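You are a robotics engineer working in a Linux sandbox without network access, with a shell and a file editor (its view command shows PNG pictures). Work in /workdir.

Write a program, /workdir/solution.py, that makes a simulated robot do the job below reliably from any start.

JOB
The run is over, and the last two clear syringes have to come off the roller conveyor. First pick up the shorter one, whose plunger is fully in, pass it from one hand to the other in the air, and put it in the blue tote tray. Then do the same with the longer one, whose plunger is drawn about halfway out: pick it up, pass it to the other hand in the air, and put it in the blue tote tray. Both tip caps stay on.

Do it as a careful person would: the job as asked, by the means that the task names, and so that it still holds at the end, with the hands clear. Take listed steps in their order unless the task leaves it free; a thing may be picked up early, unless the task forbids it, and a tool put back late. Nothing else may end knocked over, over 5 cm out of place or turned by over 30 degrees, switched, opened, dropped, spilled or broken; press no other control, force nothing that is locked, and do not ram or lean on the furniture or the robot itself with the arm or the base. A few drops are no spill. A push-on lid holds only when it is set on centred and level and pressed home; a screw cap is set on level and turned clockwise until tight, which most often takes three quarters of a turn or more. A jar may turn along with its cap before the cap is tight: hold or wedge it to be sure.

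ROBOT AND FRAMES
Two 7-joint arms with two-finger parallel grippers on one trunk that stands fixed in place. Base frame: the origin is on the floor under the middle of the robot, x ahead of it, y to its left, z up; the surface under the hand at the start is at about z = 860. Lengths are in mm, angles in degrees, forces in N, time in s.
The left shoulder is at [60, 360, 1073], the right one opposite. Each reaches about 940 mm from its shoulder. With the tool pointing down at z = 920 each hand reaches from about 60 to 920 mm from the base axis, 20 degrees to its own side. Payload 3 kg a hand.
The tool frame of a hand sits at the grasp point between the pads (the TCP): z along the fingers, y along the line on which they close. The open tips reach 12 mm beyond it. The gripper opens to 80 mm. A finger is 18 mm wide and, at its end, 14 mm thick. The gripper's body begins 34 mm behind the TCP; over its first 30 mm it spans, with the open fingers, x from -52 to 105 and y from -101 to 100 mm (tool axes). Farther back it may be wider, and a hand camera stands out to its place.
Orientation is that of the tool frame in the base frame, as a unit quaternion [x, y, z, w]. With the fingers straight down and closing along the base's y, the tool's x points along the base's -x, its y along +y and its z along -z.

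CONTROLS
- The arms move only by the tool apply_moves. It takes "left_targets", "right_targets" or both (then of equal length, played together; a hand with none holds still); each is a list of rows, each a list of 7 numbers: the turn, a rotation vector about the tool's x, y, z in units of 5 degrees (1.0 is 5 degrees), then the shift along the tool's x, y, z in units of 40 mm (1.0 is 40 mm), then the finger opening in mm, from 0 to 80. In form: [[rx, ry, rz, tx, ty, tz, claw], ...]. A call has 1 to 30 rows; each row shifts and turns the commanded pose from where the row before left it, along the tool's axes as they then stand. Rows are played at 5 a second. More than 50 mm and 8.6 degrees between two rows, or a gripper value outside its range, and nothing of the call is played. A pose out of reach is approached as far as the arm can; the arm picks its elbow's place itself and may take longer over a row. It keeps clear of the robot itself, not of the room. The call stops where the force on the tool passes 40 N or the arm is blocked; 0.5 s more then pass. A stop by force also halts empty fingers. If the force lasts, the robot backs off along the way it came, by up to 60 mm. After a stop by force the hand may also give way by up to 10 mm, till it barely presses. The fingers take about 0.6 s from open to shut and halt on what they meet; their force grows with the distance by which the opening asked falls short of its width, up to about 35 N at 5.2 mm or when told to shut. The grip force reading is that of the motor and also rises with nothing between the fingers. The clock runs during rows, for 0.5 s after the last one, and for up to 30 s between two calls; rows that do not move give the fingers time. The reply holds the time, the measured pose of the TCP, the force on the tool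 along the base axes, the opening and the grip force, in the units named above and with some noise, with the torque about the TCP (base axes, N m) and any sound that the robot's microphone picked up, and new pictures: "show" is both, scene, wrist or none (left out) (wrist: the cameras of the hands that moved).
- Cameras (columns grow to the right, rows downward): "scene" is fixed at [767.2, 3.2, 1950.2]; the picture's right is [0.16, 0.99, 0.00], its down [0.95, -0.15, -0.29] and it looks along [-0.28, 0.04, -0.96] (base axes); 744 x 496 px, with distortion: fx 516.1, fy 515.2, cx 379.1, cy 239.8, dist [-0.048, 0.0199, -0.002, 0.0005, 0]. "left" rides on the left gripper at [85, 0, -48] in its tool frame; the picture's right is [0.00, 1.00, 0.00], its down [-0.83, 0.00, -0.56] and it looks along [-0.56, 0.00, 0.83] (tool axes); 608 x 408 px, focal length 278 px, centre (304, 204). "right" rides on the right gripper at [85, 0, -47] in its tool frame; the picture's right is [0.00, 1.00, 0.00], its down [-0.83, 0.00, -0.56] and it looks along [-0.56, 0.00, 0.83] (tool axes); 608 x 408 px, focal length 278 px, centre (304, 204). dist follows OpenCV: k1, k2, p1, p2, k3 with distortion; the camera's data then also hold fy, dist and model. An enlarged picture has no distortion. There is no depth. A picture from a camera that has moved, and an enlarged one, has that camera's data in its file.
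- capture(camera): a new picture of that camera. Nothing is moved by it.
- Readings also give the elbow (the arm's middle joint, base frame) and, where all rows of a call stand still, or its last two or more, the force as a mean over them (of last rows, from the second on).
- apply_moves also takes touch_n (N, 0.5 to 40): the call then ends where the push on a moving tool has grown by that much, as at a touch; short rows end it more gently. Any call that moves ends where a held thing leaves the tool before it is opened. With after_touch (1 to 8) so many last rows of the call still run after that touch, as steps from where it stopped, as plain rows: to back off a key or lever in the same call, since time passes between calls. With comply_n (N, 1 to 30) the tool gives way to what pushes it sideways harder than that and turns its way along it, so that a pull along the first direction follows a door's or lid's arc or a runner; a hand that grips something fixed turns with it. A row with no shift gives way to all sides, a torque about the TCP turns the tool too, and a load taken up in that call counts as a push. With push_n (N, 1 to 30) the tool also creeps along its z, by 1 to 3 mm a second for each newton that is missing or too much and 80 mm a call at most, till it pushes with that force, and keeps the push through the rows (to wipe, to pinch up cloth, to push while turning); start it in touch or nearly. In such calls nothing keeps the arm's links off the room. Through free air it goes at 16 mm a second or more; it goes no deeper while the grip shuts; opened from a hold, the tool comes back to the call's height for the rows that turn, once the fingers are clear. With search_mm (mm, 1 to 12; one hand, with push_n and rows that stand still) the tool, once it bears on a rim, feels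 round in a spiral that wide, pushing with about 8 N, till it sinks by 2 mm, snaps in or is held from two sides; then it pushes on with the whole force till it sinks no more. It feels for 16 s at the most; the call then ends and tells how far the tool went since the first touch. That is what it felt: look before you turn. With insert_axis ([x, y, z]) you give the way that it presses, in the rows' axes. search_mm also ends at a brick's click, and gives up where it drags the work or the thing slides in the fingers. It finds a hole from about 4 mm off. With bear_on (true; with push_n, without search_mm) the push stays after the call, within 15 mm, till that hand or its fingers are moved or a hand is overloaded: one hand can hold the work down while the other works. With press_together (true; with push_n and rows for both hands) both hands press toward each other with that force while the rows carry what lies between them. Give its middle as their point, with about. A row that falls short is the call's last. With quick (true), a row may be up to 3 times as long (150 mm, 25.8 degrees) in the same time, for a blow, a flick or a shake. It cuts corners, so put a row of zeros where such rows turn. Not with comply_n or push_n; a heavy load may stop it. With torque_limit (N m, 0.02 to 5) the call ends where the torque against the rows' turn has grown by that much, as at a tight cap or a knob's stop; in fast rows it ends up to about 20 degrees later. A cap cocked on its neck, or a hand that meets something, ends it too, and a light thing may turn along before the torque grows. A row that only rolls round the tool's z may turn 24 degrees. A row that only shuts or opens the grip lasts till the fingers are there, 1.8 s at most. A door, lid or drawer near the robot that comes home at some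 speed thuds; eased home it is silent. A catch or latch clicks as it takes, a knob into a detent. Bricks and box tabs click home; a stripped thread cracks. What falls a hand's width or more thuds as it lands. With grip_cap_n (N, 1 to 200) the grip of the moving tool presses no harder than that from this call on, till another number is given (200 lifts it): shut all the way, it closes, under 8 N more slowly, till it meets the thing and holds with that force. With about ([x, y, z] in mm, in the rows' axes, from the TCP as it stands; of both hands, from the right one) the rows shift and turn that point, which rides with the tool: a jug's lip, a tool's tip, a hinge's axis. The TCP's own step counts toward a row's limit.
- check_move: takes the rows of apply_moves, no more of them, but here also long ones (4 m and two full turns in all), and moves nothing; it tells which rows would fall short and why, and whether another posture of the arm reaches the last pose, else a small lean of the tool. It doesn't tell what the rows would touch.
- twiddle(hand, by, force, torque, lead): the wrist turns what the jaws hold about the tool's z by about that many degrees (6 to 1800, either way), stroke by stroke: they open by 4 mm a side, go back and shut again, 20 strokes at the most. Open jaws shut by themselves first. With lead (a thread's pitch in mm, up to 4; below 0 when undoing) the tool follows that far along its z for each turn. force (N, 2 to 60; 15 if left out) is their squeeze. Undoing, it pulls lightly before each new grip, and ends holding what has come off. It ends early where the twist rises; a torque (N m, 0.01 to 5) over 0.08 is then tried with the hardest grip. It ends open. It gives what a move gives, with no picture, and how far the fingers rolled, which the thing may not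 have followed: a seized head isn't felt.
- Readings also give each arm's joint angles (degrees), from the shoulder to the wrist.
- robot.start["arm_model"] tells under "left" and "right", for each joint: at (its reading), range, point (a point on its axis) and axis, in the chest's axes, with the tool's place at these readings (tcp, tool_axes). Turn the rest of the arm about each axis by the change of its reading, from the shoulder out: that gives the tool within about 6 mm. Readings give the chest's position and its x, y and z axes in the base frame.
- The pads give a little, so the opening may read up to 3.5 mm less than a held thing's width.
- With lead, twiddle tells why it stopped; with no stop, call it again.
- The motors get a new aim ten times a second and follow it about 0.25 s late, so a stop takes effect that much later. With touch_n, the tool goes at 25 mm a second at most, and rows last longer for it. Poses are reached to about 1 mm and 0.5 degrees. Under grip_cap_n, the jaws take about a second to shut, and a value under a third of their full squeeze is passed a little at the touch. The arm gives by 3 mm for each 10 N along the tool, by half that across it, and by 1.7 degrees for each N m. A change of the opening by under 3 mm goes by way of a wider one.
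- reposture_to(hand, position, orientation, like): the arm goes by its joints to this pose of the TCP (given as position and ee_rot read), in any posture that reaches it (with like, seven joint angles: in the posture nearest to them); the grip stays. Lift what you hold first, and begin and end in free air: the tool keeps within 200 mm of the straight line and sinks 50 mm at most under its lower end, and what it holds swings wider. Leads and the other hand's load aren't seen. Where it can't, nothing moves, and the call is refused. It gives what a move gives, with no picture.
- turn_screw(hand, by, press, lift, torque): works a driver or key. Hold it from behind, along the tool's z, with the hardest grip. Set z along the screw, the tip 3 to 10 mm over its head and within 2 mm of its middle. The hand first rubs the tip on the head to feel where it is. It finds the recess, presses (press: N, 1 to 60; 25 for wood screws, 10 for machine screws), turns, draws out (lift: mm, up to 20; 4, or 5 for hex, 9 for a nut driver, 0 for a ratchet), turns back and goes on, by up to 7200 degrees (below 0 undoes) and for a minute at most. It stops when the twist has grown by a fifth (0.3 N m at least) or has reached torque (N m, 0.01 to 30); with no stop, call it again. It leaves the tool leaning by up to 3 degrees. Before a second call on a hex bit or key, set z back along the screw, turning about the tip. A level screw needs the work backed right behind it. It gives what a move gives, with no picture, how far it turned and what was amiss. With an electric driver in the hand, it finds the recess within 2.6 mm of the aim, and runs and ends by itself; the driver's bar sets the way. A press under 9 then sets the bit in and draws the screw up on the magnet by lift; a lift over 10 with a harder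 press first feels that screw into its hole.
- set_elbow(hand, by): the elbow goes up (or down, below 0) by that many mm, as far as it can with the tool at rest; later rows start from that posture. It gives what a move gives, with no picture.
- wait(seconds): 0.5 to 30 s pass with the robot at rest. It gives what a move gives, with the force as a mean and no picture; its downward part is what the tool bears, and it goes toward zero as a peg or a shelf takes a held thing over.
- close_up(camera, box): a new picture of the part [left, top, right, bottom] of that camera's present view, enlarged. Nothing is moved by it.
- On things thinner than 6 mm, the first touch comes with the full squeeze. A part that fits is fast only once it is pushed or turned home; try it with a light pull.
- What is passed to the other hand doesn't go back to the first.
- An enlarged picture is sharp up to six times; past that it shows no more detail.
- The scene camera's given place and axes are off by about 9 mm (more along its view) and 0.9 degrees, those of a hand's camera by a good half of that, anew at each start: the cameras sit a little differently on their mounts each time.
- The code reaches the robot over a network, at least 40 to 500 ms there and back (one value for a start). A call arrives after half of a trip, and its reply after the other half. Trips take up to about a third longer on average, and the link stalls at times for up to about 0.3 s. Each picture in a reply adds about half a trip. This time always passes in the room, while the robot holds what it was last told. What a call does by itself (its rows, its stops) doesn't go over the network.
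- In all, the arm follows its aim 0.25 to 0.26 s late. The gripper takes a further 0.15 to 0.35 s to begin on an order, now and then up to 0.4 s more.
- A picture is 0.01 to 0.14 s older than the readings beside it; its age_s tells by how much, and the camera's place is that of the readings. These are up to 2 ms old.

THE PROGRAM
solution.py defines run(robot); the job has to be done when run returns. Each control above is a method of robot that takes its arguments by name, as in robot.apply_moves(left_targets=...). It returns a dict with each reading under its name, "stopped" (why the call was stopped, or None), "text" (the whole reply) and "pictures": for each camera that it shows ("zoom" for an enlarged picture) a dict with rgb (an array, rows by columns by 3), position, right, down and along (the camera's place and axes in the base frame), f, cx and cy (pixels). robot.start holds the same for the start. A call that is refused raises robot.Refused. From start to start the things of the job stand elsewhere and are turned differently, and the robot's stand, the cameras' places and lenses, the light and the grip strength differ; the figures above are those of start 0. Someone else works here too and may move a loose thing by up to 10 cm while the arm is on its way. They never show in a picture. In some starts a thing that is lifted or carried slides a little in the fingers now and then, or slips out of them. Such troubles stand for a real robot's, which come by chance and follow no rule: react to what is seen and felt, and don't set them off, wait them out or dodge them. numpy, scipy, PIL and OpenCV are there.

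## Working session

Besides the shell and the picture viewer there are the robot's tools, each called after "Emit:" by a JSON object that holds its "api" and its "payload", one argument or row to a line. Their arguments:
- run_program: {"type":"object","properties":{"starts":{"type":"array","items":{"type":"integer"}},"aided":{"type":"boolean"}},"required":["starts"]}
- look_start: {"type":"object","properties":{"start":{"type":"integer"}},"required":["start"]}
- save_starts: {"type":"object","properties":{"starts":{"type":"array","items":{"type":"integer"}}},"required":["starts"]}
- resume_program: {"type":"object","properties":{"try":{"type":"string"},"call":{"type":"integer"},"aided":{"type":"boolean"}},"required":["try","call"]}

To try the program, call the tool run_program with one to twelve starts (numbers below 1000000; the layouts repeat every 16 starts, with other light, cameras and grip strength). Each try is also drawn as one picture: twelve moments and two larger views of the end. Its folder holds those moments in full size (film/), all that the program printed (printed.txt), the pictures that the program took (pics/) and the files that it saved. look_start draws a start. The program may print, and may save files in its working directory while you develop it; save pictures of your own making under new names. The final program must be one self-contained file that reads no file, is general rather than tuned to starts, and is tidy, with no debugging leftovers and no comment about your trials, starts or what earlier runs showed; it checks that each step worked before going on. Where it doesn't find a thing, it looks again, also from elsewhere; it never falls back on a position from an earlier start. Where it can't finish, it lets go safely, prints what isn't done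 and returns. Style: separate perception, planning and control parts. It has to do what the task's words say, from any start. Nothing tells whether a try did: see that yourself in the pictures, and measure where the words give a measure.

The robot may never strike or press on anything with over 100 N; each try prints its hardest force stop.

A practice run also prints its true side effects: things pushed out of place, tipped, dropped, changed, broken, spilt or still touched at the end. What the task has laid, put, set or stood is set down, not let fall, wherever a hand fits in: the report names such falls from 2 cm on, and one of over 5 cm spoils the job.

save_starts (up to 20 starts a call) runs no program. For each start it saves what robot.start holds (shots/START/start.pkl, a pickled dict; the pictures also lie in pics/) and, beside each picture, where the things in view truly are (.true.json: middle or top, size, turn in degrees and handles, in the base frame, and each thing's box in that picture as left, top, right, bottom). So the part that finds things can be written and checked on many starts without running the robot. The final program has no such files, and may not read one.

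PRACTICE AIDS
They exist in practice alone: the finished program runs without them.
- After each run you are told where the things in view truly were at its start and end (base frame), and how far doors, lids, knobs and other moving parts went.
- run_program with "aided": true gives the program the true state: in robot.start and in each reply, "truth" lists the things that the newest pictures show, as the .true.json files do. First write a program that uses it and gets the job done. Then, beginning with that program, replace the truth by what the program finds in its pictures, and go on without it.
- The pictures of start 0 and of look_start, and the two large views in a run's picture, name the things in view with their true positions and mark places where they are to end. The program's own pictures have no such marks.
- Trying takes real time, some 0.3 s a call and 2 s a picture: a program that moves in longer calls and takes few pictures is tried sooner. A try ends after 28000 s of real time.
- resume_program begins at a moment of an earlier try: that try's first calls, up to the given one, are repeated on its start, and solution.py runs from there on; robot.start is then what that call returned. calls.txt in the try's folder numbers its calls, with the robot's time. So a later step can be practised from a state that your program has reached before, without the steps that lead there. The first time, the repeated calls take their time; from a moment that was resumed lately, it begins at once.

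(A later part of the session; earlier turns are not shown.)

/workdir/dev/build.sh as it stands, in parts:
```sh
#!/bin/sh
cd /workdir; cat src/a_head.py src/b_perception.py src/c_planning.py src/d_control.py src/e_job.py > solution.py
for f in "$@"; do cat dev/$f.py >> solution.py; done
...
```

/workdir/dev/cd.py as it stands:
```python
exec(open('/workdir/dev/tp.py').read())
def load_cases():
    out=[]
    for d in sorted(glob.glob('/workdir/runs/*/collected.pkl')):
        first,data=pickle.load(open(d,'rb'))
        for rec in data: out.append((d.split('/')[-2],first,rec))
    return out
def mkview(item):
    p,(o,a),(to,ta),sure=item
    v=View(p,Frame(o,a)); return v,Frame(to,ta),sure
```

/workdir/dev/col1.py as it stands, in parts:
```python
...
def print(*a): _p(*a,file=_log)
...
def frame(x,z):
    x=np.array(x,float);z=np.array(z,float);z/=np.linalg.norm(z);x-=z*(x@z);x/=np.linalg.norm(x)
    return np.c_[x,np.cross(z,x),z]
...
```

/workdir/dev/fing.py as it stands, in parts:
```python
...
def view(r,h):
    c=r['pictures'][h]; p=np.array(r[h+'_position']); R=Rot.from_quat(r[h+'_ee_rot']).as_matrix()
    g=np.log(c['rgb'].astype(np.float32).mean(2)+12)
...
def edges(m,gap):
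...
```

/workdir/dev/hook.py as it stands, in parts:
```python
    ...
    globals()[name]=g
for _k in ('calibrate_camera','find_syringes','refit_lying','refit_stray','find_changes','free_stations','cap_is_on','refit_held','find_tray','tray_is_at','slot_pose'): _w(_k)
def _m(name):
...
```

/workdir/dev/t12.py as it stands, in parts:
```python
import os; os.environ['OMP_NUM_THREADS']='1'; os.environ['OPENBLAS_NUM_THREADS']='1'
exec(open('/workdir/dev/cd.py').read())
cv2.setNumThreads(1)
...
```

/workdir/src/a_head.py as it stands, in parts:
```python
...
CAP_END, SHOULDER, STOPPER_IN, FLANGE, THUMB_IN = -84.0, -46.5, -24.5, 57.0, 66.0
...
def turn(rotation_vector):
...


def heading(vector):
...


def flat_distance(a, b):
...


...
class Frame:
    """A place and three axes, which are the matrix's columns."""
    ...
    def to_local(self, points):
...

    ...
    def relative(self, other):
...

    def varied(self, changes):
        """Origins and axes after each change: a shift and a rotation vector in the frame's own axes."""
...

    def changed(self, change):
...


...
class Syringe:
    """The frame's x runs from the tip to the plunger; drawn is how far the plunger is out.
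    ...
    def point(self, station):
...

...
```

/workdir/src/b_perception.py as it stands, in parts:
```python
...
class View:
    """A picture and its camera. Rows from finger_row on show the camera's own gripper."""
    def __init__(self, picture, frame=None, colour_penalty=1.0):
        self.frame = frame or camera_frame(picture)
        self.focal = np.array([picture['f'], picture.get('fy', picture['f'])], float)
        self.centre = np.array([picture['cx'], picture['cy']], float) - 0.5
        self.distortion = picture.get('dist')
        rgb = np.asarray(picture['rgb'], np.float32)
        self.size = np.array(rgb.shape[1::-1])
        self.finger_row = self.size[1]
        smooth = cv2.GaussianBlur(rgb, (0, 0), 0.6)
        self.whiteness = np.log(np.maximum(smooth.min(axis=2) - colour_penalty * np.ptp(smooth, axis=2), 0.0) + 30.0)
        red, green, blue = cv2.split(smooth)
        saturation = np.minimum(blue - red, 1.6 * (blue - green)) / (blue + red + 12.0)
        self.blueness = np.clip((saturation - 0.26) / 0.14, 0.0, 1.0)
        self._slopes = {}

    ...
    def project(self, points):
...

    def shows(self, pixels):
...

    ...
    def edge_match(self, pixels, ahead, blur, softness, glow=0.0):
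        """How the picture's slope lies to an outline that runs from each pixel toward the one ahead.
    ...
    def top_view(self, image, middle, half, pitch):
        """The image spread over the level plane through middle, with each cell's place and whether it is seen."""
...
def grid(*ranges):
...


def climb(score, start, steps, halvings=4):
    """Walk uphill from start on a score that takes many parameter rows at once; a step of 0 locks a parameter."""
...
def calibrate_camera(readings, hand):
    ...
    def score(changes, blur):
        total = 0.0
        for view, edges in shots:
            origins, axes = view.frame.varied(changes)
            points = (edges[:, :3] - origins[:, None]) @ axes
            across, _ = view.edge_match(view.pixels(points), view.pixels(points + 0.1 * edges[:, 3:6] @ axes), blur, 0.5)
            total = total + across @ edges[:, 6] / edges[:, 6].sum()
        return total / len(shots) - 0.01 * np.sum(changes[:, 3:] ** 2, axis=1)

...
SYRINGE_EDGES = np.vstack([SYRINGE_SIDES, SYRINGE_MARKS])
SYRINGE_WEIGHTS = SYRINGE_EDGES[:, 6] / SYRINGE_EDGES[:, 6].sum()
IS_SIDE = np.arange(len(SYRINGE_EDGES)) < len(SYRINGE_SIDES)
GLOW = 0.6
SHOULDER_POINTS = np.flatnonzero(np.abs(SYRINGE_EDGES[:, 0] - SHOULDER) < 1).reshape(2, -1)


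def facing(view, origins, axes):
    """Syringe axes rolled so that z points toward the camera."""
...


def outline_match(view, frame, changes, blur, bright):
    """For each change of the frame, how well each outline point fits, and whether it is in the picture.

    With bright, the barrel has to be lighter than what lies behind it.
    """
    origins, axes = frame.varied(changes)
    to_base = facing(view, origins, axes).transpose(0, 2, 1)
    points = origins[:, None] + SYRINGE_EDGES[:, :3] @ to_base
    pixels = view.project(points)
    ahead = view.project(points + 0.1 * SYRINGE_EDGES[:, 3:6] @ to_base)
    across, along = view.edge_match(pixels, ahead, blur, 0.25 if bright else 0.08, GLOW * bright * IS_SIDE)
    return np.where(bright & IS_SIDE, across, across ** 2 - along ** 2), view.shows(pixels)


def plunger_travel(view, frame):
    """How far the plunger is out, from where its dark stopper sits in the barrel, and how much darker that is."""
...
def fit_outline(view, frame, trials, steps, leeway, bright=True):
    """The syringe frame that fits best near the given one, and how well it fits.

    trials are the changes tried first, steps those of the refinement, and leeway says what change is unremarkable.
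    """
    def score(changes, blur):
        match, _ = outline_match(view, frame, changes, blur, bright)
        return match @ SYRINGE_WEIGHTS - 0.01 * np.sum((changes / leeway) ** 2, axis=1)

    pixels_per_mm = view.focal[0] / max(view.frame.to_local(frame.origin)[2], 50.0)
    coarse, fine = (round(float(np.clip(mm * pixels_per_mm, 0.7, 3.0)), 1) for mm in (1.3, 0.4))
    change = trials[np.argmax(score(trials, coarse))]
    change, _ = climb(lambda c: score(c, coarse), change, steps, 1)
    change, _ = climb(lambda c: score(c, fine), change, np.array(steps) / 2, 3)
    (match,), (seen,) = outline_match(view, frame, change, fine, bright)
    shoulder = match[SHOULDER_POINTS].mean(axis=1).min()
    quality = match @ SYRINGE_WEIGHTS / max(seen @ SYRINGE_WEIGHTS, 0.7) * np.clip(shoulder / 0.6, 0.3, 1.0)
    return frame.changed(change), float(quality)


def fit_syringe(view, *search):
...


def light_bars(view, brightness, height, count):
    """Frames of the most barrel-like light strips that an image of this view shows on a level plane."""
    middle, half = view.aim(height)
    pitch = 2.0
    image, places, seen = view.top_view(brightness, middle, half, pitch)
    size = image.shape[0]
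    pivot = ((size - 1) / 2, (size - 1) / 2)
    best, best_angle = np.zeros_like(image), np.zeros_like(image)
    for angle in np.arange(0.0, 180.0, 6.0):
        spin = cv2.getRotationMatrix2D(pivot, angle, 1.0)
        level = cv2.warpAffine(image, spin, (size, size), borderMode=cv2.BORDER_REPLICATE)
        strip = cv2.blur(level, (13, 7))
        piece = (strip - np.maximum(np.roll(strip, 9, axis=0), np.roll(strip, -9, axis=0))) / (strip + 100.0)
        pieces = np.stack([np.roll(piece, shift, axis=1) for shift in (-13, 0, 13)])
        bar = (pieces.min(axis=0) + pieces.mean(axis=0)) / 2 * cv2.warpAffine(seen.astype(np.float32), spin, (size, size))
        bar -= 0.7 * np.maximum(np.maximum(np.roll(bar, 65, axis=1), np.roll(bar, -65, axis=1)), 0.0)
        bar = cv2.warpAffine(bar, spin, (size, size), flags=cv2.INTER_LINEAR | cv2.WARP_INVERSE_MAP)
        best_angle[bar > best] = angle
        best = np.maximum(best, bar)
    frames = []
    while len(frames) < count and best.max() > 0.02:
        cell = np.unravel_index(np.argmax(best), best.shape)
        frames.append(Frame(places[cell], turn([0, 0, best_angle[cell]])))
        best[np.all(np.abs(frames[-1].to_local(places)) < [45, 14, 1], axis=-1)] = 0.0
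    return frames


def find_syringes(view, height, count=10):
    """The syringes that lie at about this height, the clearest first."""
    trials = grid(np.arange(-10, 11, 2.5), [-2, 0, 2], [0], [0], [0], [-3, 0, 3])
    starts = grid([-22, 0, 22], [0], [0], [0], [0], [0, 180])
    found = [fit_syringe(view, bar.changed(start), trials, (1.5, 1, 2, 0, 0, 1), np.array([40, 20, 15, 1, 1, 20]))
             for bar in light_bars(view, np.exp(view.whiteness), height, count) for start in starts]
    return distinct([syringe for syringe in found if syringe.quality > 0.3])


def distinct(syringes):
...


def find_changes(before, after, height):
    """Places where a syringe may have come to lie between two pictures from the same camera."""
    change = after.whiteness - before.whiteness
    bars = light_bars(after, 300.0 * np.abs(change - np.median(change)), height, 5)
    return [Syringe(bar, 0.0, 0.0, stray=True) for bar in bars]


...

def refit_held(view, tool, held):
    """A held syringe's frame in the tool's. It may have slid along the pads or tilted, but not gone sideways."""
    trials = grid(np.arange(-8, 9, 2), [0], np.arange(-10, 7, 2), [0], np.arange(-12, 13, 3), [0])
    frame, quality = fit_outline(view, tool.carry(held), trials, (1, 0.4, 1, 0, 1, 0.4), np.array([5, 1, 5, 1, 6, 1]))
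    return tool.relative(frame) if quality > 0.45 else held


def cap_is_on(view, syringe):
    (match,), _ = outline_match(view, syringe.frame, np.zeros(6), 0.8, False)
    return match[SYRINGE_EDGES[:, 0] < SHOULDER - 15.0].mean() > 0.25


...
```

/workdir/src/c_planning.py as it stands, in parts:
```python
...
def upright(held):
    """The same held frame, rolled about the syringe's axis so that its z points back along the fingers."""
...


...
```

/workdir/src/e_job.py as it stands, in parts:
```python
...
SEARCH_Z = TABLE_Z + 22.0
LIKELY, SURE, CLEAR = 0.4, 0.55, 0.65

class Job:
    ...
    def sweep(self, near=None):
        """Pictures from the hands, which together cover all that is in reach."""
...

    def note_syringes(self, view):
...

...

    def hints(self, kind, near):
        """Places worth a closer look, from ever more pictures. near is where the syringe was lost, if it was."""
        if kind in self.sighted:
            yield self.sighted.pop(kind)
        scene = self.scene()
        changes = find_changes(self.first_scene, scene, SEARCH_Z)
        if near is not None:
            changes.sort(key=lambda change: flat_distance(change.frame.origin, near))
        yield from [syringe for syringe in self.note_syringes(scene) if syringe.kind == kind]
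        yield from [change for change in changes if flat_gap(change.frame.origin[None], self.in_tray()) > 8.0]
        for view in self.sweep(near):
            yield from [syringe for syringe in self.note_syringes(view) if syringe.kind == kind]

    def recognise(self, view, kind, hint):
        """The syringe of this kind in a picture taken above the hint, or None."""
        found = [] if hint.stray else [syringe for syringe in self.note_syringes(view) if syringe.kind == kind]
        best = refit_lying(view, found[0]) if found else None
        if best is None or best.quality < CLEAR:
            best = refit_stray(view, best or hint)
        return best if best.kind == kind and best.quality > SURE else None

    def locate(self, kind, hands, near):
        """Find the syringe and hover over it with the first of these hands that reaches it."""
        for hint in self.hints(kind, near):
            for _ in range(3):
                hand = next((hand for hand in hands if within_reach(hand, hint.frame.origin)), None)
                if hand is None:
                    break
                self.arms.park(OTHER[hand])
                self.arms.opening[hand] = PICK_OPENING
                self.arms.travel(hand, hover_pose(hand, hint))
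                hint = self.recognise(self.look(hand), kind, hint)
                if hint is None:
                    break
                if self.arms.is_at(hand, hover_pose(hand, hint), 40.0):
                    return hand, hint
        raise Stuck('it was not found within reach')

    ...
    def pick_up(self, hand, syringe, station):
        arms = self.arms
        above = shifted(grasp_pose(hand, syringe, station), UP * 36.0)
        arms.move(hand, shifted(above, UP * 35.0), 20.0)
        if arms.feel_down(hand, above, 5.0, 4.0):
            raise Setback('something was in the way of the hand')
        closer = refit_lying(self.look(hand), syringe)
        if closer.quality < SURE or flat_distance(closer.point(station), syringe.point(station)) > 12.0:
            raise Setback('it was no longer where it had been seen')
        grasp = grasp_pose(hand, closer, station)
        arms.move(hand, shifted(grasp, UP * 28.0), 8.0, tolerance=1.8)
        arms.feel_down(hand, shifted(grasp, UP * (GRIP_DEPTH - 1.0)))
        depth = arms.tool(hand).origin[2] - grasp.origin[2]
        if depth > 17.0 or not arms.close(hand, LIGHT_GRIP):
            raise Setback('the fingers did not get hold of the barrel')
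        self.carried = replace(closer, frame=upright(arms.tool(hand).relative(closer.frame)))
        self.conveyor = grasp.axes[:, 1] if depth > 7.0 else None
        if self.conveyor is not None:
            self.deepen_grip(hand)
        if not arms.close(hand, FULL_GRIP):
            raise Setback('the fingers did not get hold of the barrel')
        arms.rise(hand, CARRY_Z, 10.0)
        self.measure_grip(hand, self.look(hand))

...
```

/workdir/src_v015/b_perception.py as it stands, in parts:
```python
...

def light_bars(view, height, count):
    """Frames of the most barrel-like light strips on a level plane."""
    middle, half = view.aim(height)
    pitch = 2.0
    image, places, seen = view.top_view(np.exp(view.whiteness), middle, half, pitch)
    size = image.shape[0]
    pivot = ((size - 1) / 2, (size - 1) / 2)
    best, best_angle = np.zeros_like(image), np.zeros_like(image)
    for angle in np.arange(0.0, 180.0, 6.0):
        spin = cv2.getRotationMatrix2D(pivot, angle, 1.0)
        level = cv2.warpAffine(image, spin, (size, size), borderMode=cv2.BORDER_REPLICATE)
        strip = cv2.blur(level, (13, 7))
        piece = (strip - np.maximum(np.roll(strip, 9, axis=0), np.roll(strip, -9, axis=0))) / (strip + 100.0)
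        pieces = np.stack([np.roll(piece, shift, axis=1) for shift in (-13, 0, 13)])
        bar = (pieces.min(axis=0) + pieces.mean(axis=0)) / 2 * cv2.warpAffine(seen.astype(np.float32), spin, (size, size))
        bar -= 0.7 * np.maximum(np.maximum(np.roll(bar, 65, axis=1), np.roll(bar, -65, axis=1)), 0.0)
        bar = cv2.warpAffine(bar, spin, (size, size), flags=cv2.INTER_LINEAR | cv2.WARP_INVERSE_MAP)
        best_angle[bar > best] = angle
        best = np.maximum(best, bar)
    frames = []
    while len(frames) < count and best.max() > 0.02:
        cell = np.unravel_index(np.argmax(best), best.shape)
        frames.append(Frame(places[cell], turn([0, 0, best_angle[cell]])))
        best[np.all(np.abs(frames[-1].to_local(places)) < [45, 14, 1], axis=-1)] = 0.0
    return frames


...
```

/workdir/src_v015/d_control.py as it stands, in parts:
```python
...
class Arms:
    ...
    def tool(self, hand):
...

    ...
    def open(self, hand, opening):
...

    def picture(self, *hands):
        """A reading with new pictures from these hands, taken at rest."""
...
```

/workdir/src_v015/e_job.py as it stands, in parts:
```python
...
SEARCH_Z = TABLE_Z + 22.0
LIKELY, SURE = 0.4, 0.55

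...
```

View /tmp/m.png

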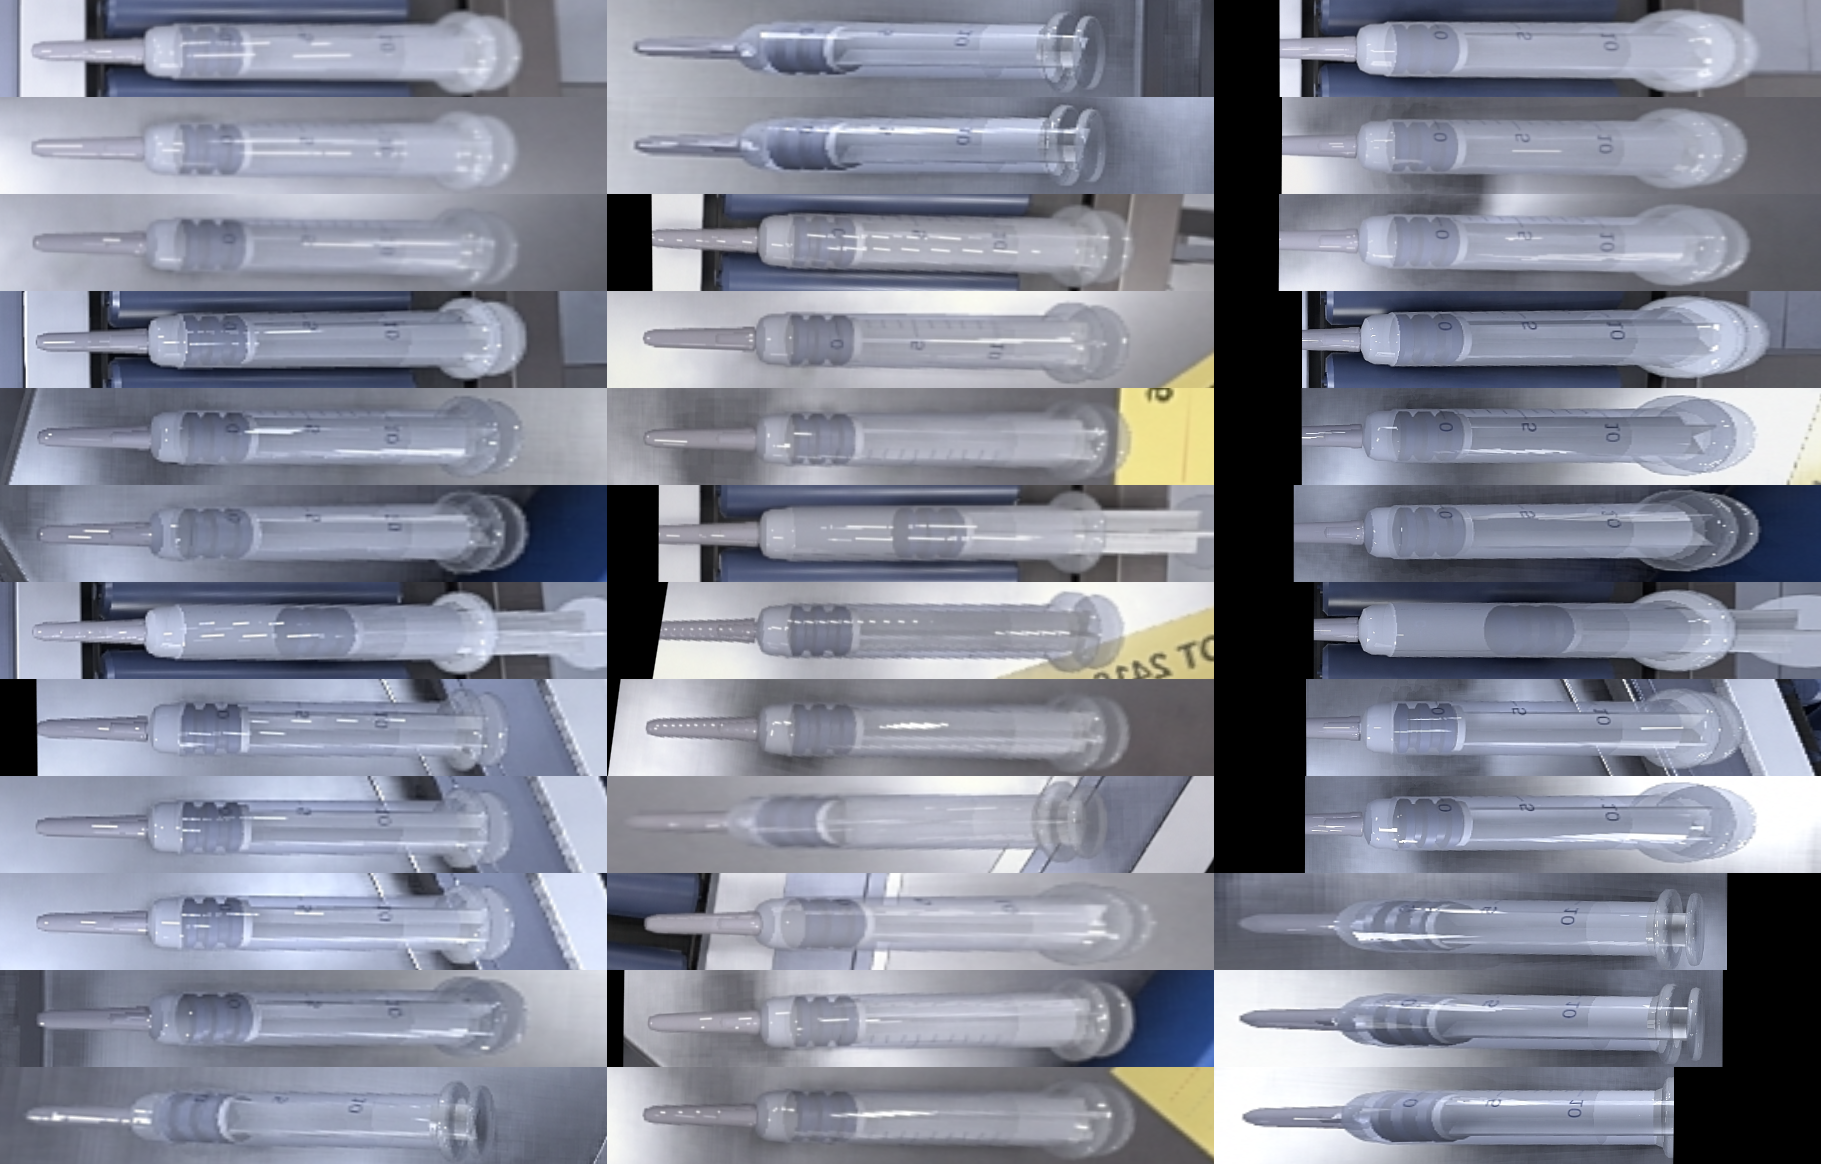

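```bash
cd /workdir; cat > dev/t13.py <<'EOF'
exec(open('/workdir/dev/cd.py').read())
C=[c for c in load_cases() if 'hover' in c[2]]
def om(view, frame, changes, blur, soft):
    origins, axes = frame.varied(changes)
    to_base = facing(view, origins, axes).transpose(0, 2, 1)
    points = origins[:, None] + SYRINGE_EDGES[:, :3] @ to_base
    pixels = view.project(points)
    ahead = view.project(points + 0.1 * SYRINGE_EDGES[:, 3:6] @ to_base)
    across, along = view.edge_match(pixels, ahead, blur, soft)
    return across ** 2 - along ** 2, view.shows(pixels)
X=SYRINGE_EDGES[:,0]
parts={'cap':(X<SHOULDER-2),'sh':(X>=SHOULDER-2)&(X<-38),'bar':(X>=-38)&(X<50),'fl':X>50}
for pen in (1.0,0.0):
  for soft in (0.08,0.04,0.02):
    res={'hover':[],'near':[]}
    for d,first,rec in C:
        if rec['i'] in(0,3): continue
        for k in res:
            if k not in rec: continue
            p,(o,a),(to,ta),sure=rec[k]; v=View(p,Frame(o,a),pen); f=Frame(to,ta)
            ppm=v.focal[0]/v.frame.to_local(f.origin)[2]; fine=round(float(np.clip(.4*ppm,.7,3)),1)
            ch,q=climb(lambda c:om(v,f,c,fine,soft)[0]@SYRINGE_WEIGHTS-0.01*np.sum((c/[3,1.5,4,1,3,1.5])**2,1),np.zeros(6),(1,.5,1,0,1,.4),3)
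            (m,),(s,)=om(v,f,ch,fine,soft)
            res[k].append([m@SYRINGE_WEIGHTS/max(s@SYRINGE_WEIGHTS,.7)]+[m[p].mean() for p in parts.values()]+[plunger_travel(v,f.changed(ch))[1],plunger_travel(v,f.changed(ch))[0]>10])
    for k in res:
        r=np.array(res[k]); print(pen,soft,k,'min',r.min(0).round(2).tolist(),'p20',np.percentile(r,20,axis=0).round(2).tolist(),'mean',r.mean(0).round(2).tolist())
EOF
time python dev/t13.py
```

```text
1.0 0.08 hover min [0.4, 0.15, 0.22, 0.33, 0.26, -0.01, 0.0] p20 [0.46, 0.45, 0.33, 0.44, 0.3, 0.17, 0.0] mean [0.54, 0.58, 0.45, 0.58, 0.43, 0.21, 0.05]
1.0 0.08 near min [0.31, 0.0, 0.0, 0.27, 0.0, 0.03, 0.0] p20 [0.54, 0.08, 0.22, 0.59, 0.27, 0.09, 0.0] mean [0.63, 0.33, 0.43, 0.69, 0.57, 0.15, 0.06]
1.0 0.04 hover min [0.61, 0.33, 0.35, 0.55, 0.41, -0.01, 0.0] p20 [0.64, 0.64, 0.52, 0.66, 0.5, 0.17, 0.0] mean [0.7, 0.73, 0.64, 0.75, 0.6, 0.21, 0.05]
1.0 0.04 near min [0.58, 0.0, 0.0, 0.7, 0.0, 0.03, 0.0] p20 [0.71, 0.09, 0.45, 0.75, 0.49, 0.1, 0.0] mean [0.77, 0.42, 0.57, 0.83, 0.7, 0.15, 0.06]
1.0 0.02 hover min [0.66, 0.5, 0.4, 0.67, 0.48, -0.01, 0.0] p20 [0.76, 0.74, 0.62, 0.79, 0.62, 0.19, 0.0] mean [0.8, 0.82, 0.73, 0.85, 0.7, 0.21, 0.05]
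1.0 0.02 near min [0.68, 0.0, 0.0, 0.82, 0.0, 0.01, 0.0] p20 [0.81, 0.1, 0.59, 0.84, 0.64, 0.09, 0.0] mean [0.85, 0.46, 0.71, 0.89, 0.77, 0.15, 0.11]
0.0 0.08 hover min [0.37, 0.13, 0.02, 0.26, 0.24, -0.0, 0.0] p20 [0.42, 0.45, 0.3, 0.43, 0.32, 0.13, 0.0] mean [0.51, 0.56, 0.41, 0.55, 0.39, 0.15, 0.0]
0.0 0.08 near min [0.3, 0.0, 0.0, 0.27, 0.0, 0.03, 0.0] p20 [0.54, 0.08, 0.39, 0.56, 0.29, 0.07, 0.0] mean [0.63, 0.33, 0.49, 0.68, 0.52, 0.11, 0.06]
0.0 0.04 hover min [0.54, 0.3, 0.07, 0.48, 0.4, 0.02, 0.0] p20 [0.61, 0.63, 0.4, 0.64, 0.47, 0.13, 0.0] mean [0.67, 0.72, 0.58, 0.72, 0.57, 0.15, 0.0]
0.0 0.04 near min [0.45, 0.0, 0.0, 0.42, 0.0, 0.04, 0.0] p20 [0.7, 0.1, 0.56, 0.73, 0.46, 0.07, 0.0] mean [0.76, 0.42, 0.65, 0.8, 0.66, 0.11, 0.06]
0.0 0.02 hover min [0.64, 0.45, 0.16, 0.68, 0.5, 0.03, 0.0] p20 [0.74, 0.74, 0.53, 0.76, 0.63, 0.13, 0.0] mean [0.78, 0.82, 0.69, 0.83, 0.69, 0.16, 0.0]
0.0 0.02 near min [0.56, 0.0, 0.0, 0.6, 0.0, 0.04, 0.0] p20 [0.8, 0.1, 0.64, 0.84, 0.59, 0.07, 0.0] mean [0.83, 0.47, 0.72, 0.87, 0.72, 0.11, 0.06]
real	0m30.579s
user	0m29.617s
sys	0m1.172s
```

```bash
cd /workdir; cat > /tmp/v2.py <<'EOF'
def outline_match(view, frame, changes, blur, bright):
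    origins, axes = frame.varied(changes)
    to_base = facing(view, origins, axes).transpose(0, 2, 1)
    points = origins[:, None] + SYRINGE_EDGES[:, :3] @ to_base
    pixels = view.project(points)
    ahead = view.project(points + 0.1 * SYRINGE_EDGES[:, 3:6] @ to_base)
    across, along = view.edge_match(pixels, ahead, blur, 0.25 if bright else 0.03, GLOW * bright * IS_SIDE)
    return np.where(bright & IS_SIDE, across, across ** 2 - along ** 2), view.shows(pixels)
IS_CROSS=np.abs(SYRINGE_EDGES[:,3])<0.8
def fit_outline(view, frame, trials, steps, leeway, bright=True):
    def score(changes, blur):
        match, _ = outline_match(view, frame, changes, blur, bright)
        return match @ SYRINGE_WEIGHTS - 0.01 * np.sum((changes / leeway) ** 2, axis=1)
    pixels_per_mm = view.focal[0] / max(view.frame.to_local(frame.origin)[2], 50.0)
    coarse, fine = (round(float(np.clip(mm * pixels_per_mm, 0.7, 3.0)), 1) for mm in (1.3 if bright else 0.7, 0.4))
    change = trials[np.argmax(score(trials, coarse))]
    change, _ = climb(lambda c: score(c, coarse), change, steps, 1)
    change, _ = climb(lambda c: score(c, fine), change, np.array(steps) / 2, 3)
    (match,), (seen,) = outline_match(view, frame, change, fine, bright)
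    shoulder = match[SHOULDER_POINTS].mean(axis=1).min() if bright else match[IS_CROSS].sum()/max(seen[IS_CROSS].sum(),1)*1.3
    quality = match @ SYRINGE_WEIGHTS / max(seen @ SYRINGE_WEIGHTS, 0.7) * np.clip(shoulder / 0.6, 0.3, 1.0)
    return frame.changed(change), float(quality)
def search_stray(view, hint):
    level = Frame(hint.frame.origin, turn([0, 0, heading(hint.frame.axes[:, 0])]))
    trials = grid(np.arange(-28, 29, 7), np.arange(-34, 35, 1.5), [0], [0], [0], np.add.outer([0,180],np.arange(-18,19,2)).ravel())
    fits=[]
    for bright in (True,False):
        sc=outline_match(view,level,trials,2.0 if bright else 1.2,bright)[0]@SYRINGE_WEIGHTS
        for _ in range(3 if bright else 8):
            b=trials[np.argmax(sc)]; sc[np.all(np.abs(trials-b)<[15,5,1,1,1,5],axis=1)]=-1
            t2=grid(np.arange(-12, 13, 3), [-1.5,0,1.5], [-12,-5,2,9], [0], [-12,-4,4,12], [-1.5, 0, 1.5])
            fits.append(fit_syringe(view, level.changed(b), t2, (1.5, 0.7, 2, 0, 2, 0.7), np.array([30, 20, 15, 1, 12, 12]), bright))
    return replace(max(fits, key=lambda fit: fit.quality), stray=True)
def refit_lying(view, syringe):
    trials = grid(np.arange(-9, 10, 3), np.arange(-4, 4.1, 1), [-8, -4, 0, 4], [0], [-5,0,5], [-2, 0, 2])
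    return max((fit_syringe(view, syringe.frame, trials, (1, 0.5, 1.5, 0, 1, 0.6), np.array([10, 6, 8, 1, 8, 4]),b) for b in (True,False)),key=lambda f:f.quality)
EOF
time python dev/t12.py /tmp/v2.py; awk '$3=="NEG"&&$4>"q0.45" || $3=="pos"&&($4<"q0.60"||$0~/near q0.[0-5]/)' /tmp/t12.txt
```

```text
pos ok 77 / 78
q good [0.25, 0.61, 0.68, 0.77, 0.94, 0.96, 0.97]
q wrong [0.27]
q neg [0.01, 0.02, 0.03, 0.15, 0.42, 0.51, 0.66]
near q [0.19, 0.38, 0.66, 0.81, 0.97, 0.97, 0.98] ok 63 / 71
start1    0 NEG q0.49 d37 e[-28.2 115.  -21.7] a179 s-0 t3.2
start1    4 pos q0.25 d 0 e[-0.1  0.5 -9.9] a1 s-14 t3.0
start1    6 pos q0.77 d 0 e[1.1 0.5 1.6] a1 s-5 t3.4 | near q0.35 d49 e[10.2  0.1 -0.5] a0
start1    6 pos q0.77 d 0 e[1.2 0.4 2.3] a1 s-5 t3.4 | near q0.35 d47 e[10.2  0.  -0.6] a0
start1    8 pos q0.75 d 0 e[0.4 1.3 2.7] a1 s-1 t2.9 | near q0.42 d 0 e[0.1 1.5 2.2] a1
start1    8 pos q0.71 d 0 e[2.4 2.4 9.2] a1 s2 t3.9 | near q0.43 d 0 e[0.2 1.5 2.4] a1
start1    8 pos q0.76 d 0 e[0.1 1.2 2.2] a1 s-1 t3.8 | near q0.42 d 0 e[0.1 1.5 2.2] a1
start10   0 NEG q0.66 d48 e[-10.7  65.5 -20.4] a4 s-5 t2.7
start10   3 NEG q0.55 d 7 e[ -0.9  96.1 -14. ] a-179 s-4 t4.1
start10   5 pos q0.68 d 0 e[ 0.5 -0.4 -1. ] a0 s-10 t3.6 | near q0.50 d 0 e[ 7.4  0.2 -0.3] a1
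start10   5 pos q0.69 d 0 e[2.3 1.2 0.1] a1 s-2 t4.1 | near q0.41 d34 e[9.1 0.2 0. ] a1
start10   6 pos q0.27 d42 e[-1.  -1.  -9.5] a-1 s-8 t4.4 | near q0.19 d36 e[-5.3 -0.8 -5. ] a0
start10   6 pos q0.27 d53 e[-7.8 -1.4 -5.5] a-168 s-20 t4.2
start10   6 pos q0.34 d34 e[ 0.8 -0.7  0.8] a-1 s4 t4.2 | near q0.19 d 0 e[ 7.9 -0.3 -2.5] a-0
start10  10 pos q0.58 d 1 e[-0.5  0.4 -2. ] a-0 s-15 t4.1 | near q0.70 d 2 e[ 0.6  0.1 -9.8] a2
start14   0 NEG q0.53 d55 e[ -9.  -76.2  -0.6] a-180 s-2 t3.8
start14   0 NEG q0.46 d55 e[ -7.6 105.5  -0.1] a177 s-2 t4.1
real	4m15.538s
user	7m49.436s
sys	0m19.621s
```

```bash
cd /workdir; for d in runs/015_start1*; do echo $d $(grep -a refit_held $d/log.txt | sed 's/.*<F\[\([^]]*\)\] ax\[\([^]]*\)\].*/\1 \2/' | awk '{printf "(%s %s t%s) ",$1,$3,$6}'); done; grep -a -v "= \|##" runs/015_start106/log.txt | cut -c1-90 | sed -n 10,45p
```

```text
runs/015_start100 (24.5 0.2 t1.6) (24.8 0.7 t2.6) (-8. 4.6 t1.) (22.8 -0.5 t1.6) (22.4 0.2 t1.2) (-11. 8. t3.)
runs/015_start101 (24.6 2.4 t1.6) (24.2 3.6 t1.) (-9. 1.1 t0.1) (21.9 1.5 t1.3) (22.1 2.3 t1.3) (-11.5 1.1 t0.1)
runs/015_start102 (21.3 1.8 t0.4) (23.1 1.9 t0.5) (-9.6 7.2 t1.) (23.9 1.1 t1.2) (24.7 1. t0.7) (-8.2 5.6 t1.5)
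runs/015_start103 (22.8 3.1 t0.8) (22. 2.9 t0.2) (-11.8 5.3 t-0.2) (22.4 0.9 t1.6) (21.7 1.5 t1.2) (-11.8 5.6 t0.)
runs/015_start104 (22.7 2. t1.4) (22.7 1.2 t1.7) (-9.8 4.9 t2.) (22.7 3.1 t0.1) (23.2 2.7 t0.4) (-9.1 4.9 t0.4)
runs/015_start105 (22.5 0.6 t1.1) (22.1 4.4 t-2.9) (-12.3 0.4 t0.2) (22.7 0.9 t0.8) (23.1 3.1 t-0.2) (-12.8 8.7 t2.7)
runs/015_start106 (22.3 1.1 t0.5) (21.3 5.1 t-2.7) (-8.8 7.7 t7.4) (22.9 2.6 t0.9) (22.8 3.5 t0.4) (-9.6 11.8 t8.)
runs/015_start107 (23.8 5.1 t0.6) (22.9 5.4 t0.1) (-9.9 6.3 t0.8) (21.8 3.9 t0.8) (21.2 3.5 t0.5) (-11.7 5.5 t0.8)
runs/015_start108 (21.7 2. t2.4) (21.3 4.8 t-0.5) (-13.2 1.8 t0.1) (22.3 -0.1 t3.6) (22.3 -0.1 t3.6) (-9. 1.4 t2.7)
runs/015_start109 (23.2 4.6 t-2.5) (22.2 7.1 t-7.1) (-11.1 5.4 t-1.6) (23.5 1.3 t1.4) (23.3 1.2 t1.3) (-10.2 1.2 t-0.3)
runs/015_start110 (23.4 0.7 t1.6) (23.7 0.8 t1.5) (-8.1 8.3 t7.6) (22.6 0.9 t2.) (22.3 1.2 t1.3) (-9.1 8. t3.5)
runs/015_start111 (21.5 0.1 t1.5) (21.6 3.6 t-1.5) (-12.7 0.1 t-0.) (24.3 -0.3 t1.3) (24.1 3.1 t1.6) (-10.3 2.2 t0.1)
8 apply r n5 t34.9 p[ 716.1 -331.9  927.1] g34.0 F[ 1.1  0.  -0.2] J[  3  28  -1 102   0  
9 apply r n1 t36.0 p[ 716.1 -332.1  926.7] g34.0 F[-0.3 -0.8 -1. ] J[  3  28  -1 102   0  
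10 apply r n3 t37.9 p[ 715.2 -332.6  910.1] g34.0 F[-0.1  0.7 -0.1] J[  3  29  -1 102   0 
11 apply r n26 t41.2 p[ 714.5 -332.   901.8] g34.0 F[-0.3 -1.2  0.4] J[  3  30  -1 103   0
12 apply r n3 t44.1 p[ 714.7 -332.2  902.4] g17.7 F[ 0.6  1.5 -0.3] J[  3  30  -1 103   0 
13 apply r n4 t45.8 p[ 713.8 -332.4  914.7] g17.7 F[ 0.9  0.  -0.6] J[  3  28  -1 103   0 
14 apply r n3 t47.2 p[ 726.4 -320.9  914.9] g17.7 F[-0.6 -0.2  0.1] J[ 4 30  0 99  0 50 48
15 apply r n11 t50.4 p[ 726.9 -320.4  898.2] g17.8 F[-3.2 -0.9  6.4] J[  4  32   0 100   1
16 apply r n3 t51.9 p[ 726.8 -320.5  898.2] g17.1 F[-2.3 -0.2  6.2] J[  4  32   0 100   1 
17 apply r n9 t54.6 p[ 727.6 -320.6  982.2] g16.9 F[ 0.3 -0.4 -0.5] J[ 4 26 -1 96  1 58 48
18 apply r n1 t55.7 p[ 727.8 -320.6  982.1] g16.9 F[0.6 0.  0.3] J[ 4 26 -1 96  1 58 48] E
19 apply r n4 t57.8 p[ 779.8 -239.8  984.2] g16.9 F[-0.6  0.  -0.9] J[ 9 37  1 77  0 66 55
20 apply r n23 t63.3 p[430.2 200.5 986. ] g16.9 F[-0.7 -0.4 -0.1] J[ 40  27  19  95 -10  6
21 repos r n0 t64.9 p[430.3 200.9 986.1] g16.9 F[-0.9  0.5  0.4] J[56 26  0 95  0 59 57] E
22 apply r n1 t66.0 p[430.3 200.8 986. ] g16.9 F[0.1 0.3 0.2] J[56 26  1 95  0 59 57] E[ 1
23 apply r n14 t70.1 p[ 447.8  199.6 1085. ] g16.9 F[1.2 0.4 0.3] J[ 19  15  29 120 123  5
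24 apply l n14 t73.8 p[ 420.   337.2 1084.9] g44.7 F[ 0.3 -0.7  0. ] J[ -7  -5 -23 144  63
25 apply l n4 t75.5 p[ 415.5  245.2 1082. ] g44.7 F[ 0.7 -0.5 -0.5] J[ -1 -11 -15 152  73 
26 apply l n5 t77.4 p[ 412.9  206.7 1085.3] g44.7 F[ 0.1  1.6 -0.4] J[  2 -13 -12 154  79 
27 apply l n3 t79.5 p[ 413.   207.  1085.5] g16.8 F[-0.4 -0.6  0.8] J[  2 -14 -12 154  79 
28 apply r n3 t81.4 p[ 447.2  200.  1085.1] g45.0 F[-0.2  0.2  0. ] J[ 19  15  29 120 123 
29 apply r n7 t83.7 p[ 446.4   60.1 1086.9] g45.0 F[0.1 0.4 0.2] J[ 10  -1  23 139 116  69
30 repos r n0 t87.5 p[ 400.  -500.3 1189.7] g45.0 F[0.1 0.  0.2] J[-22 -35   0 134   0  81
31 apply l n16 t91.6 p[ 375.8  160.4 1080.9] g16.8 F[-0.3  0.2  0.2] J[-21 -46  46 146  32
32 apply l n1 t92.7 p[ 375.8  159.9 1080.9] g16.8 F[ 0.2 -0.2 -0.1] J[-21 -46  46 146  33 
33 apply l n8 t96.0 p[439.1 175.7 946.1] g16.8 F[-0.3  0.3 -0.1] J[-38 -22  66 149  30  44
34 apply l n1 t97.2 p[439.1 175.8 946.2] g16.8 F[-0.6 -0.7 -0.3] J[-38 -22  66 149  30  44
35 apply l n19 t102.1 p[441.3 177.9 891.4] g16.8 F[ 0.5  0.3 -0.4] J[-54 -10  82 152  19  
36 apply l n26 t105.6 p[440.2 177.1 881. ] g16.8 F[-0.4 -0.7  1.1] J[-63  -8  91 152  18  
37 apply l n3 t107.5 p[440.2 177.1 881. ] g27.6 F[ 0.4  0.2 -0.5] J[-63  -8  91 152  18  2
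38 apply l n9 t110.2 p[440.5 178.9 986. ] g27.6 F[-0.1 -0.3 -1.2] J[-32 -27  58 147  29  5
39 apply l n5 t112.1 p[ 382.6  153.3 1080.6] g27.6 F[ 0.1  0.3 -0.3] J[-21 -44  46 145  32
40 apply l n1 t113.2 p[ 382.6  153.4 1080.2] g27.6 F[-0.5 -0.3  0.1] J[-21 -44  46 145  32
41 repos l n0 t116.9 p[ 399.8  500.  1190.5] g27.6 F[ 0.4  0.1 -0.3] J[-22 -35   0 134   0
42 apply r n7 t119.2 p[ 579. -419. 1024.] g33.8 F[-0.6  0.2  0.3] J[-23  -1  16 127   0  5
43 repos r n0 t120.8 p[ 578.9 -419.4 1023.9] g33.8 F[-0.2  0.   0.5] J[-23  -1  16 127   1
```

```bash
cd /workdir; cp -r src src_v018; python - <<'EOF'
import re
p='src/b_perception.py'; s=open(p).read()
def rep(a,b):
    global s
    assert s.count(a)==1,(s.count(a),a)
    s=s.replace(a,b)
rep("""        self.whiteness = np.log(np.maximum(smooth.min(axis=2) - colour_penalty * np.ptp(smooth, axis=2), 0.0) + 30.0)
""","""        self.colours = np.log(smooth + 20.0)
        self.whiteness = np.log(np.maximum(smooth.min(axis=2) - colour_penalty * np.ptp(smooth, axis=2), 0.0) + 30.0)
""")
rep("""            across, _ = view.edge_match(view.pixels(points), view.pixels(points + 0.1 * edges[:, 3:6] @ axes), blur, 0.5)
""","""            ahead = points + 0.1 * edges[:, 3:6] @ axes
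            across, _ = view.edge_match(view.pixels(points), view.pixels(ahead), blur, 0.5)
""")
rep("""GLOW = 0.6
SHOULDER_POINTS = np.flatnonzero(np.abs(SYRINGE_EDGES[:, 0] - SHOULDER) < 1).reshape(2, -1)
""","""IS_CROSSWISE = np.abs(SYRINGE_EDGES[:, 3]) < 0.8
SHOULDER_POINTS = np.flatnonzero(np.abs(SYRINGE_EDGES[:, 0] - SHOULDER) < 1).reshape(2, -1)
GLOW = 0.6
""")
rep("""    With bright, the barrel has to be lighter than what lies behind it.
""","""    With bright, the barrel has to be much lighter than what lies behind it; without, any faint edge counts.
""")
rep("0.25 if bright else 0.08","0.25 if bright else 0.03")
rep("for mm in (1.3, 0.4))","for mm in (1.3 if bright else 0.7, 0.4))")
rep("""    shoulder = match[SHOULDER_POINTS].mean(axis=1).min()
    quality = match @ SYRINGE_WEIGHTS / max(seen @ SYRINGE_WEIGHTS, 0.7) * np.clip(shoulder / 0.6, 0.3, 1.0)
    return frame.changed(change), float(quality)
""","""    if bright:
        ends = match[SHOULDER_POINTS].mean(axis=1).min() / 0.6
    else:
        ends = match[IS_CROSSWISE].sum() / max(seen[IS_CROSSWISE].sum(), 1) / 0.45
    quality = match @ SYRINGE_WEIGHTS / max(seen @ SYRINGE_WEIGHTS, 0.7) * np.clip(ends, 0.3, 1.0)
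    return frame.changed(change), float(quality)
""")
rep('''def light_bars(view, brightness, height, count):
    """Frames of the most barrel-like light strips that an image of this view shows on a level plane."""''','''def light_bars(view, height, count):
    """Frames of the most barrel-like light strips that the picture shows on a level plane."""''')
rep("view.top_view(brightness, middle, half, pitch)","view.top_view(np.exp(view.whiteness), middle, half, pitch)")
rep("""        bar = (pieces.min(axis=0) + pieces.mean(axis=0)) / 2 * cv2.warpAffine(seen.astype(np.float32), spin, (size, size))
""","""        bar = (pieces.min(axis=0) + pieces.mean(axis=0)) / 2
        bar *= cv2.warpAffine(seen.astype(np.float32), spin, (size, size))
""")
rep("light_bars(view, np.exp(view.whiteness), height, count)","light_bars(view, height, count)")
a=s.index("def find_changes"); b=s.index("def refit_held")
s=s[:a]+'''def find_changes(before, after, near):
    """Syringe-sized patches around a place that differ between two pictures of one camera, the nearest first."""
    change = after.colours - before.colours
    change = np.abs(cv2.GaussianBlur(change - np.median(change, axis=(0, 1)), (0, 0), 0.6)).max(axis=2)
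    image, places, seen = after.top_view(change, near, 400.0, 2.0)
    mask = cv2.morphologyEx(((image > 0.07) & seen).astype(np.uint8), cv2.MORPH_CLOSE, np.ones((5, 5), np.uint8))
    _, labels, stats, _ = cv2.connectedComponentsWithStats(mask)
    patches = []
    for label in np.flatnonzero(stats[1:, cv2.CC_STAT_AREA] > 450) + 1:
        middle, sides, angle = cv2.minAreaRect(places[labels == label, :2].astype(np.float32))
        if 110.0 < max(sides) < 240.0:
            axes = turn([0, 0, angle if sides[0] > sides[1] else angle + 90.0])
            patches.append(Syringe(Frame(np.array([*middle, near[2]]), axes), 0.0, 0.0, stray=True))
    return sorted(patches, key=lambda patch: flat_distance(patch.frame.origin, near))


def find_strays(view, hint):
    """Syringes within a few centimetres of a hint, on any background, at any slant and with either end first."""
    level = Frame(hint.frame.origin, turn([0, 0, heading(hint.frame.axes[:, 0])]))
    yaws = np.add.outer([0, 180], np.arange(-18, 19, 2)).ravel()
    starts = grid(np.arange(-28, 29, 7), np.arange(-36, 37, 1.5), [0], [0], [0], yaws)
    trials = grid(np.arange(-12, 13, 3), [-1.5, 0, 1.5], [-12, -5, 2, 9], [0], [-12, -4, 4, 12], [-1.5, 0, 1.5])
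    found = []
    for bright, blur in ((True, 2.0), (False, 1.2)):
        scores = outline_match(view, level, starts, blur, bright)[0] @ SYRINGE_WEIGHTS
        for _ in range(8):
            start = starts[np.argmax(scores)]
            scores[np.all(np.abs(starts - start) < [15, 5, 1, 1, 1, 5], axis=1)] = -1.0
            found.append(fit_syringe(view, level.changed(start), trials, (1.5, 0.7, 2, 0, 2, 0.7),
                                     np.array([30, 20, 15, 1, 12, 12]), bright))
    return distinct([replace(syringe, stray=True) for syringe in found])


def refit_lying(view, syringe):
    """The same syringe in a closer picture."""
    if not syringe.stray:
        trials = grid(np.arange(-12, 13, 2), np.arange(-6, 7, 1.5), [-8, -4, 0, 4, 8], [0], [0], [-3, 0, 3])
        return fit_syringe(view, syringe.frame, trials, (1, 0.7, 1.5, 0, 1, 0.8), np.array([20, 12, 8, 1, 2.5, 8]))
    trials = grid(np.arange(-9, 10, 3), np.arange(-4, 5), [-8, -4, 0, 4], [0], [-5, 0, 5], [-2, 0, 2])
    fits = [fit_syringe(view, syringe.frame, trials, (1, 0.5, 1.5, 0, 1, 0.6), np.array([10, 6, 8, 1, 8, 4]), bright)
            for bright in (True, False)]
    return replace(max(fits, key=lambda fit: fit.quality), stray=True)


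'''+s[b:]
rep("mean() > 0.25","mean() > 0.35")
open(p,'w').write(s)

p='src/e_job.py'; s=open(p).read()
a=s.index("    def hints("); b=s.index("    def locate(")
s=s[:a]+'''    def hints(self, kind, near):
        """Places worth a closer look, from ever more pictures. near is where the syringe was lost, if it was."""
        if kind in self.sighted:
            near = self.sighted[kind].frame.origin
            yield self.sighted.pop(kind)
        scene = self.scene()
        yield from [syringe for syringe in self.note_syringes(scene) if syringe.kind == kind]
        if near is not None:
            yield from find_changes(self.first_scene, scene, np.array([near[0], near[1], SEARCH_Z]))
        for view in self.sweep(near):
            yield from [syringe for syringe in self.note_syringes(view) if syringe.kind == kind]

    def recognise(self, view, kind, hint):
        """The syringe of this kind in a picture taken above the hint, or None."""
        if hint.stray:
            found = find_strays(view, hint)
        else:
            found = [refit_lying(view, syringe) for syringe in self.note_syringes(view) if syringe.kind == kind]
        return next((syringe for syringe in found if syringe.kind == kind and syringe.quality > SURE), None)

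'''+s[b:]
rep("LIKELY, SURE, CLEAR = 0.4, 0.55, 0.65","LIKELY, SURE = 0.4, 0.55")
rep("""        if closer.quality < SURE or flat_distance(closer.point(station), syringe.point(station)) > 12.0:
""","""        moved = flat_distance(closer.point(station), syringe.point(station))
        if closer.quality < (LIKELY if syringe.stray else SURE) or moved > 12.0:
""")
rep("self.carried = replace(closer, frame=upright(arms.tool(hand).relative(closer.frame)))","self.carried = Syringe(upright(arms.tool(hand).relative(closer.frame)), syringe.drawn, closer.quality)")
open(p,'w').write(s)
EOF
sed -i "s/'refit_stray'/'find_strays'/" dev/hook.py
dev/build.sh hook drop; awk 'length>120' src/*.py; cat > /tmp/v3.py <<'EOF'
def search_stray(v,h): return find_strays(v,h)[0]
EOF
python - <<'EOF'
exec(open('/workdir/dev/cd.py').read())
for d,first,rec in load_cases():
    if 'next' not in rec: continue
    p,(o,a),sure=rec['next'][1]
    out=find_changes(View(first),View(p),np.array([o[0]+40,o[1]-50,882.]))
    print(d,rec['i'],len(out),Frame(o,a).to_local(out[0].frame.origin)[:2],'%.0f'%((heading(out[0].frame.axes[:,0])-heading(a[:,0])+90)%180-90))
EOF
```

```text
1297 solution.py
        if points_down(tool) and tool.origin[2] > CARRY_Z - 10.0 and abs(self.reading[f'{hand}_joint angles'][2]) > 10.0:
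018_start0 0 2 [ 12.1 -10.2] -1
018_start0 1 2 [ 4.8 -9.1] -1
018_start1 0 2 [30. -3.] -1
018_start1 1 2 [ 20.1 -19.1] -2
018_start1 2 2 [19.8 23.2] -8
018_start1 3 3 [23.7 23.2] -8
018_start1 6 3 [ 29.2 -10.5] -3
018_start1 7 3 [-11.7  25.5] -2
018_start1 8 3 [-14.3  10.7] -3
018_start1 9 4 [-16.    5.4] -1
018_start1 10 2 [ -5.  -21.4] -3
018_start10 0 2 [17.2  5. ] 1
018_start10 1 2 [16.2 -7.7] 3
018_start10 2 2 [15.3  6.3] 3
018_start10 3 2 [-14.8  -3.2] -9
018_start10 4 2 [-15.    2.9] -7
018_start10 5 3 [ -5.8 -18.2] 0
018_start10 6 3 [10.1 -5.9] 17
018_start10 7 2 [ 8.2 -9.2] 10
018_start10 8 2 [16.8 -0.6] 4
018_start10 9 4 [10.  14.1] 6
018_start10 10 3 [12.1 10.7] 12
```

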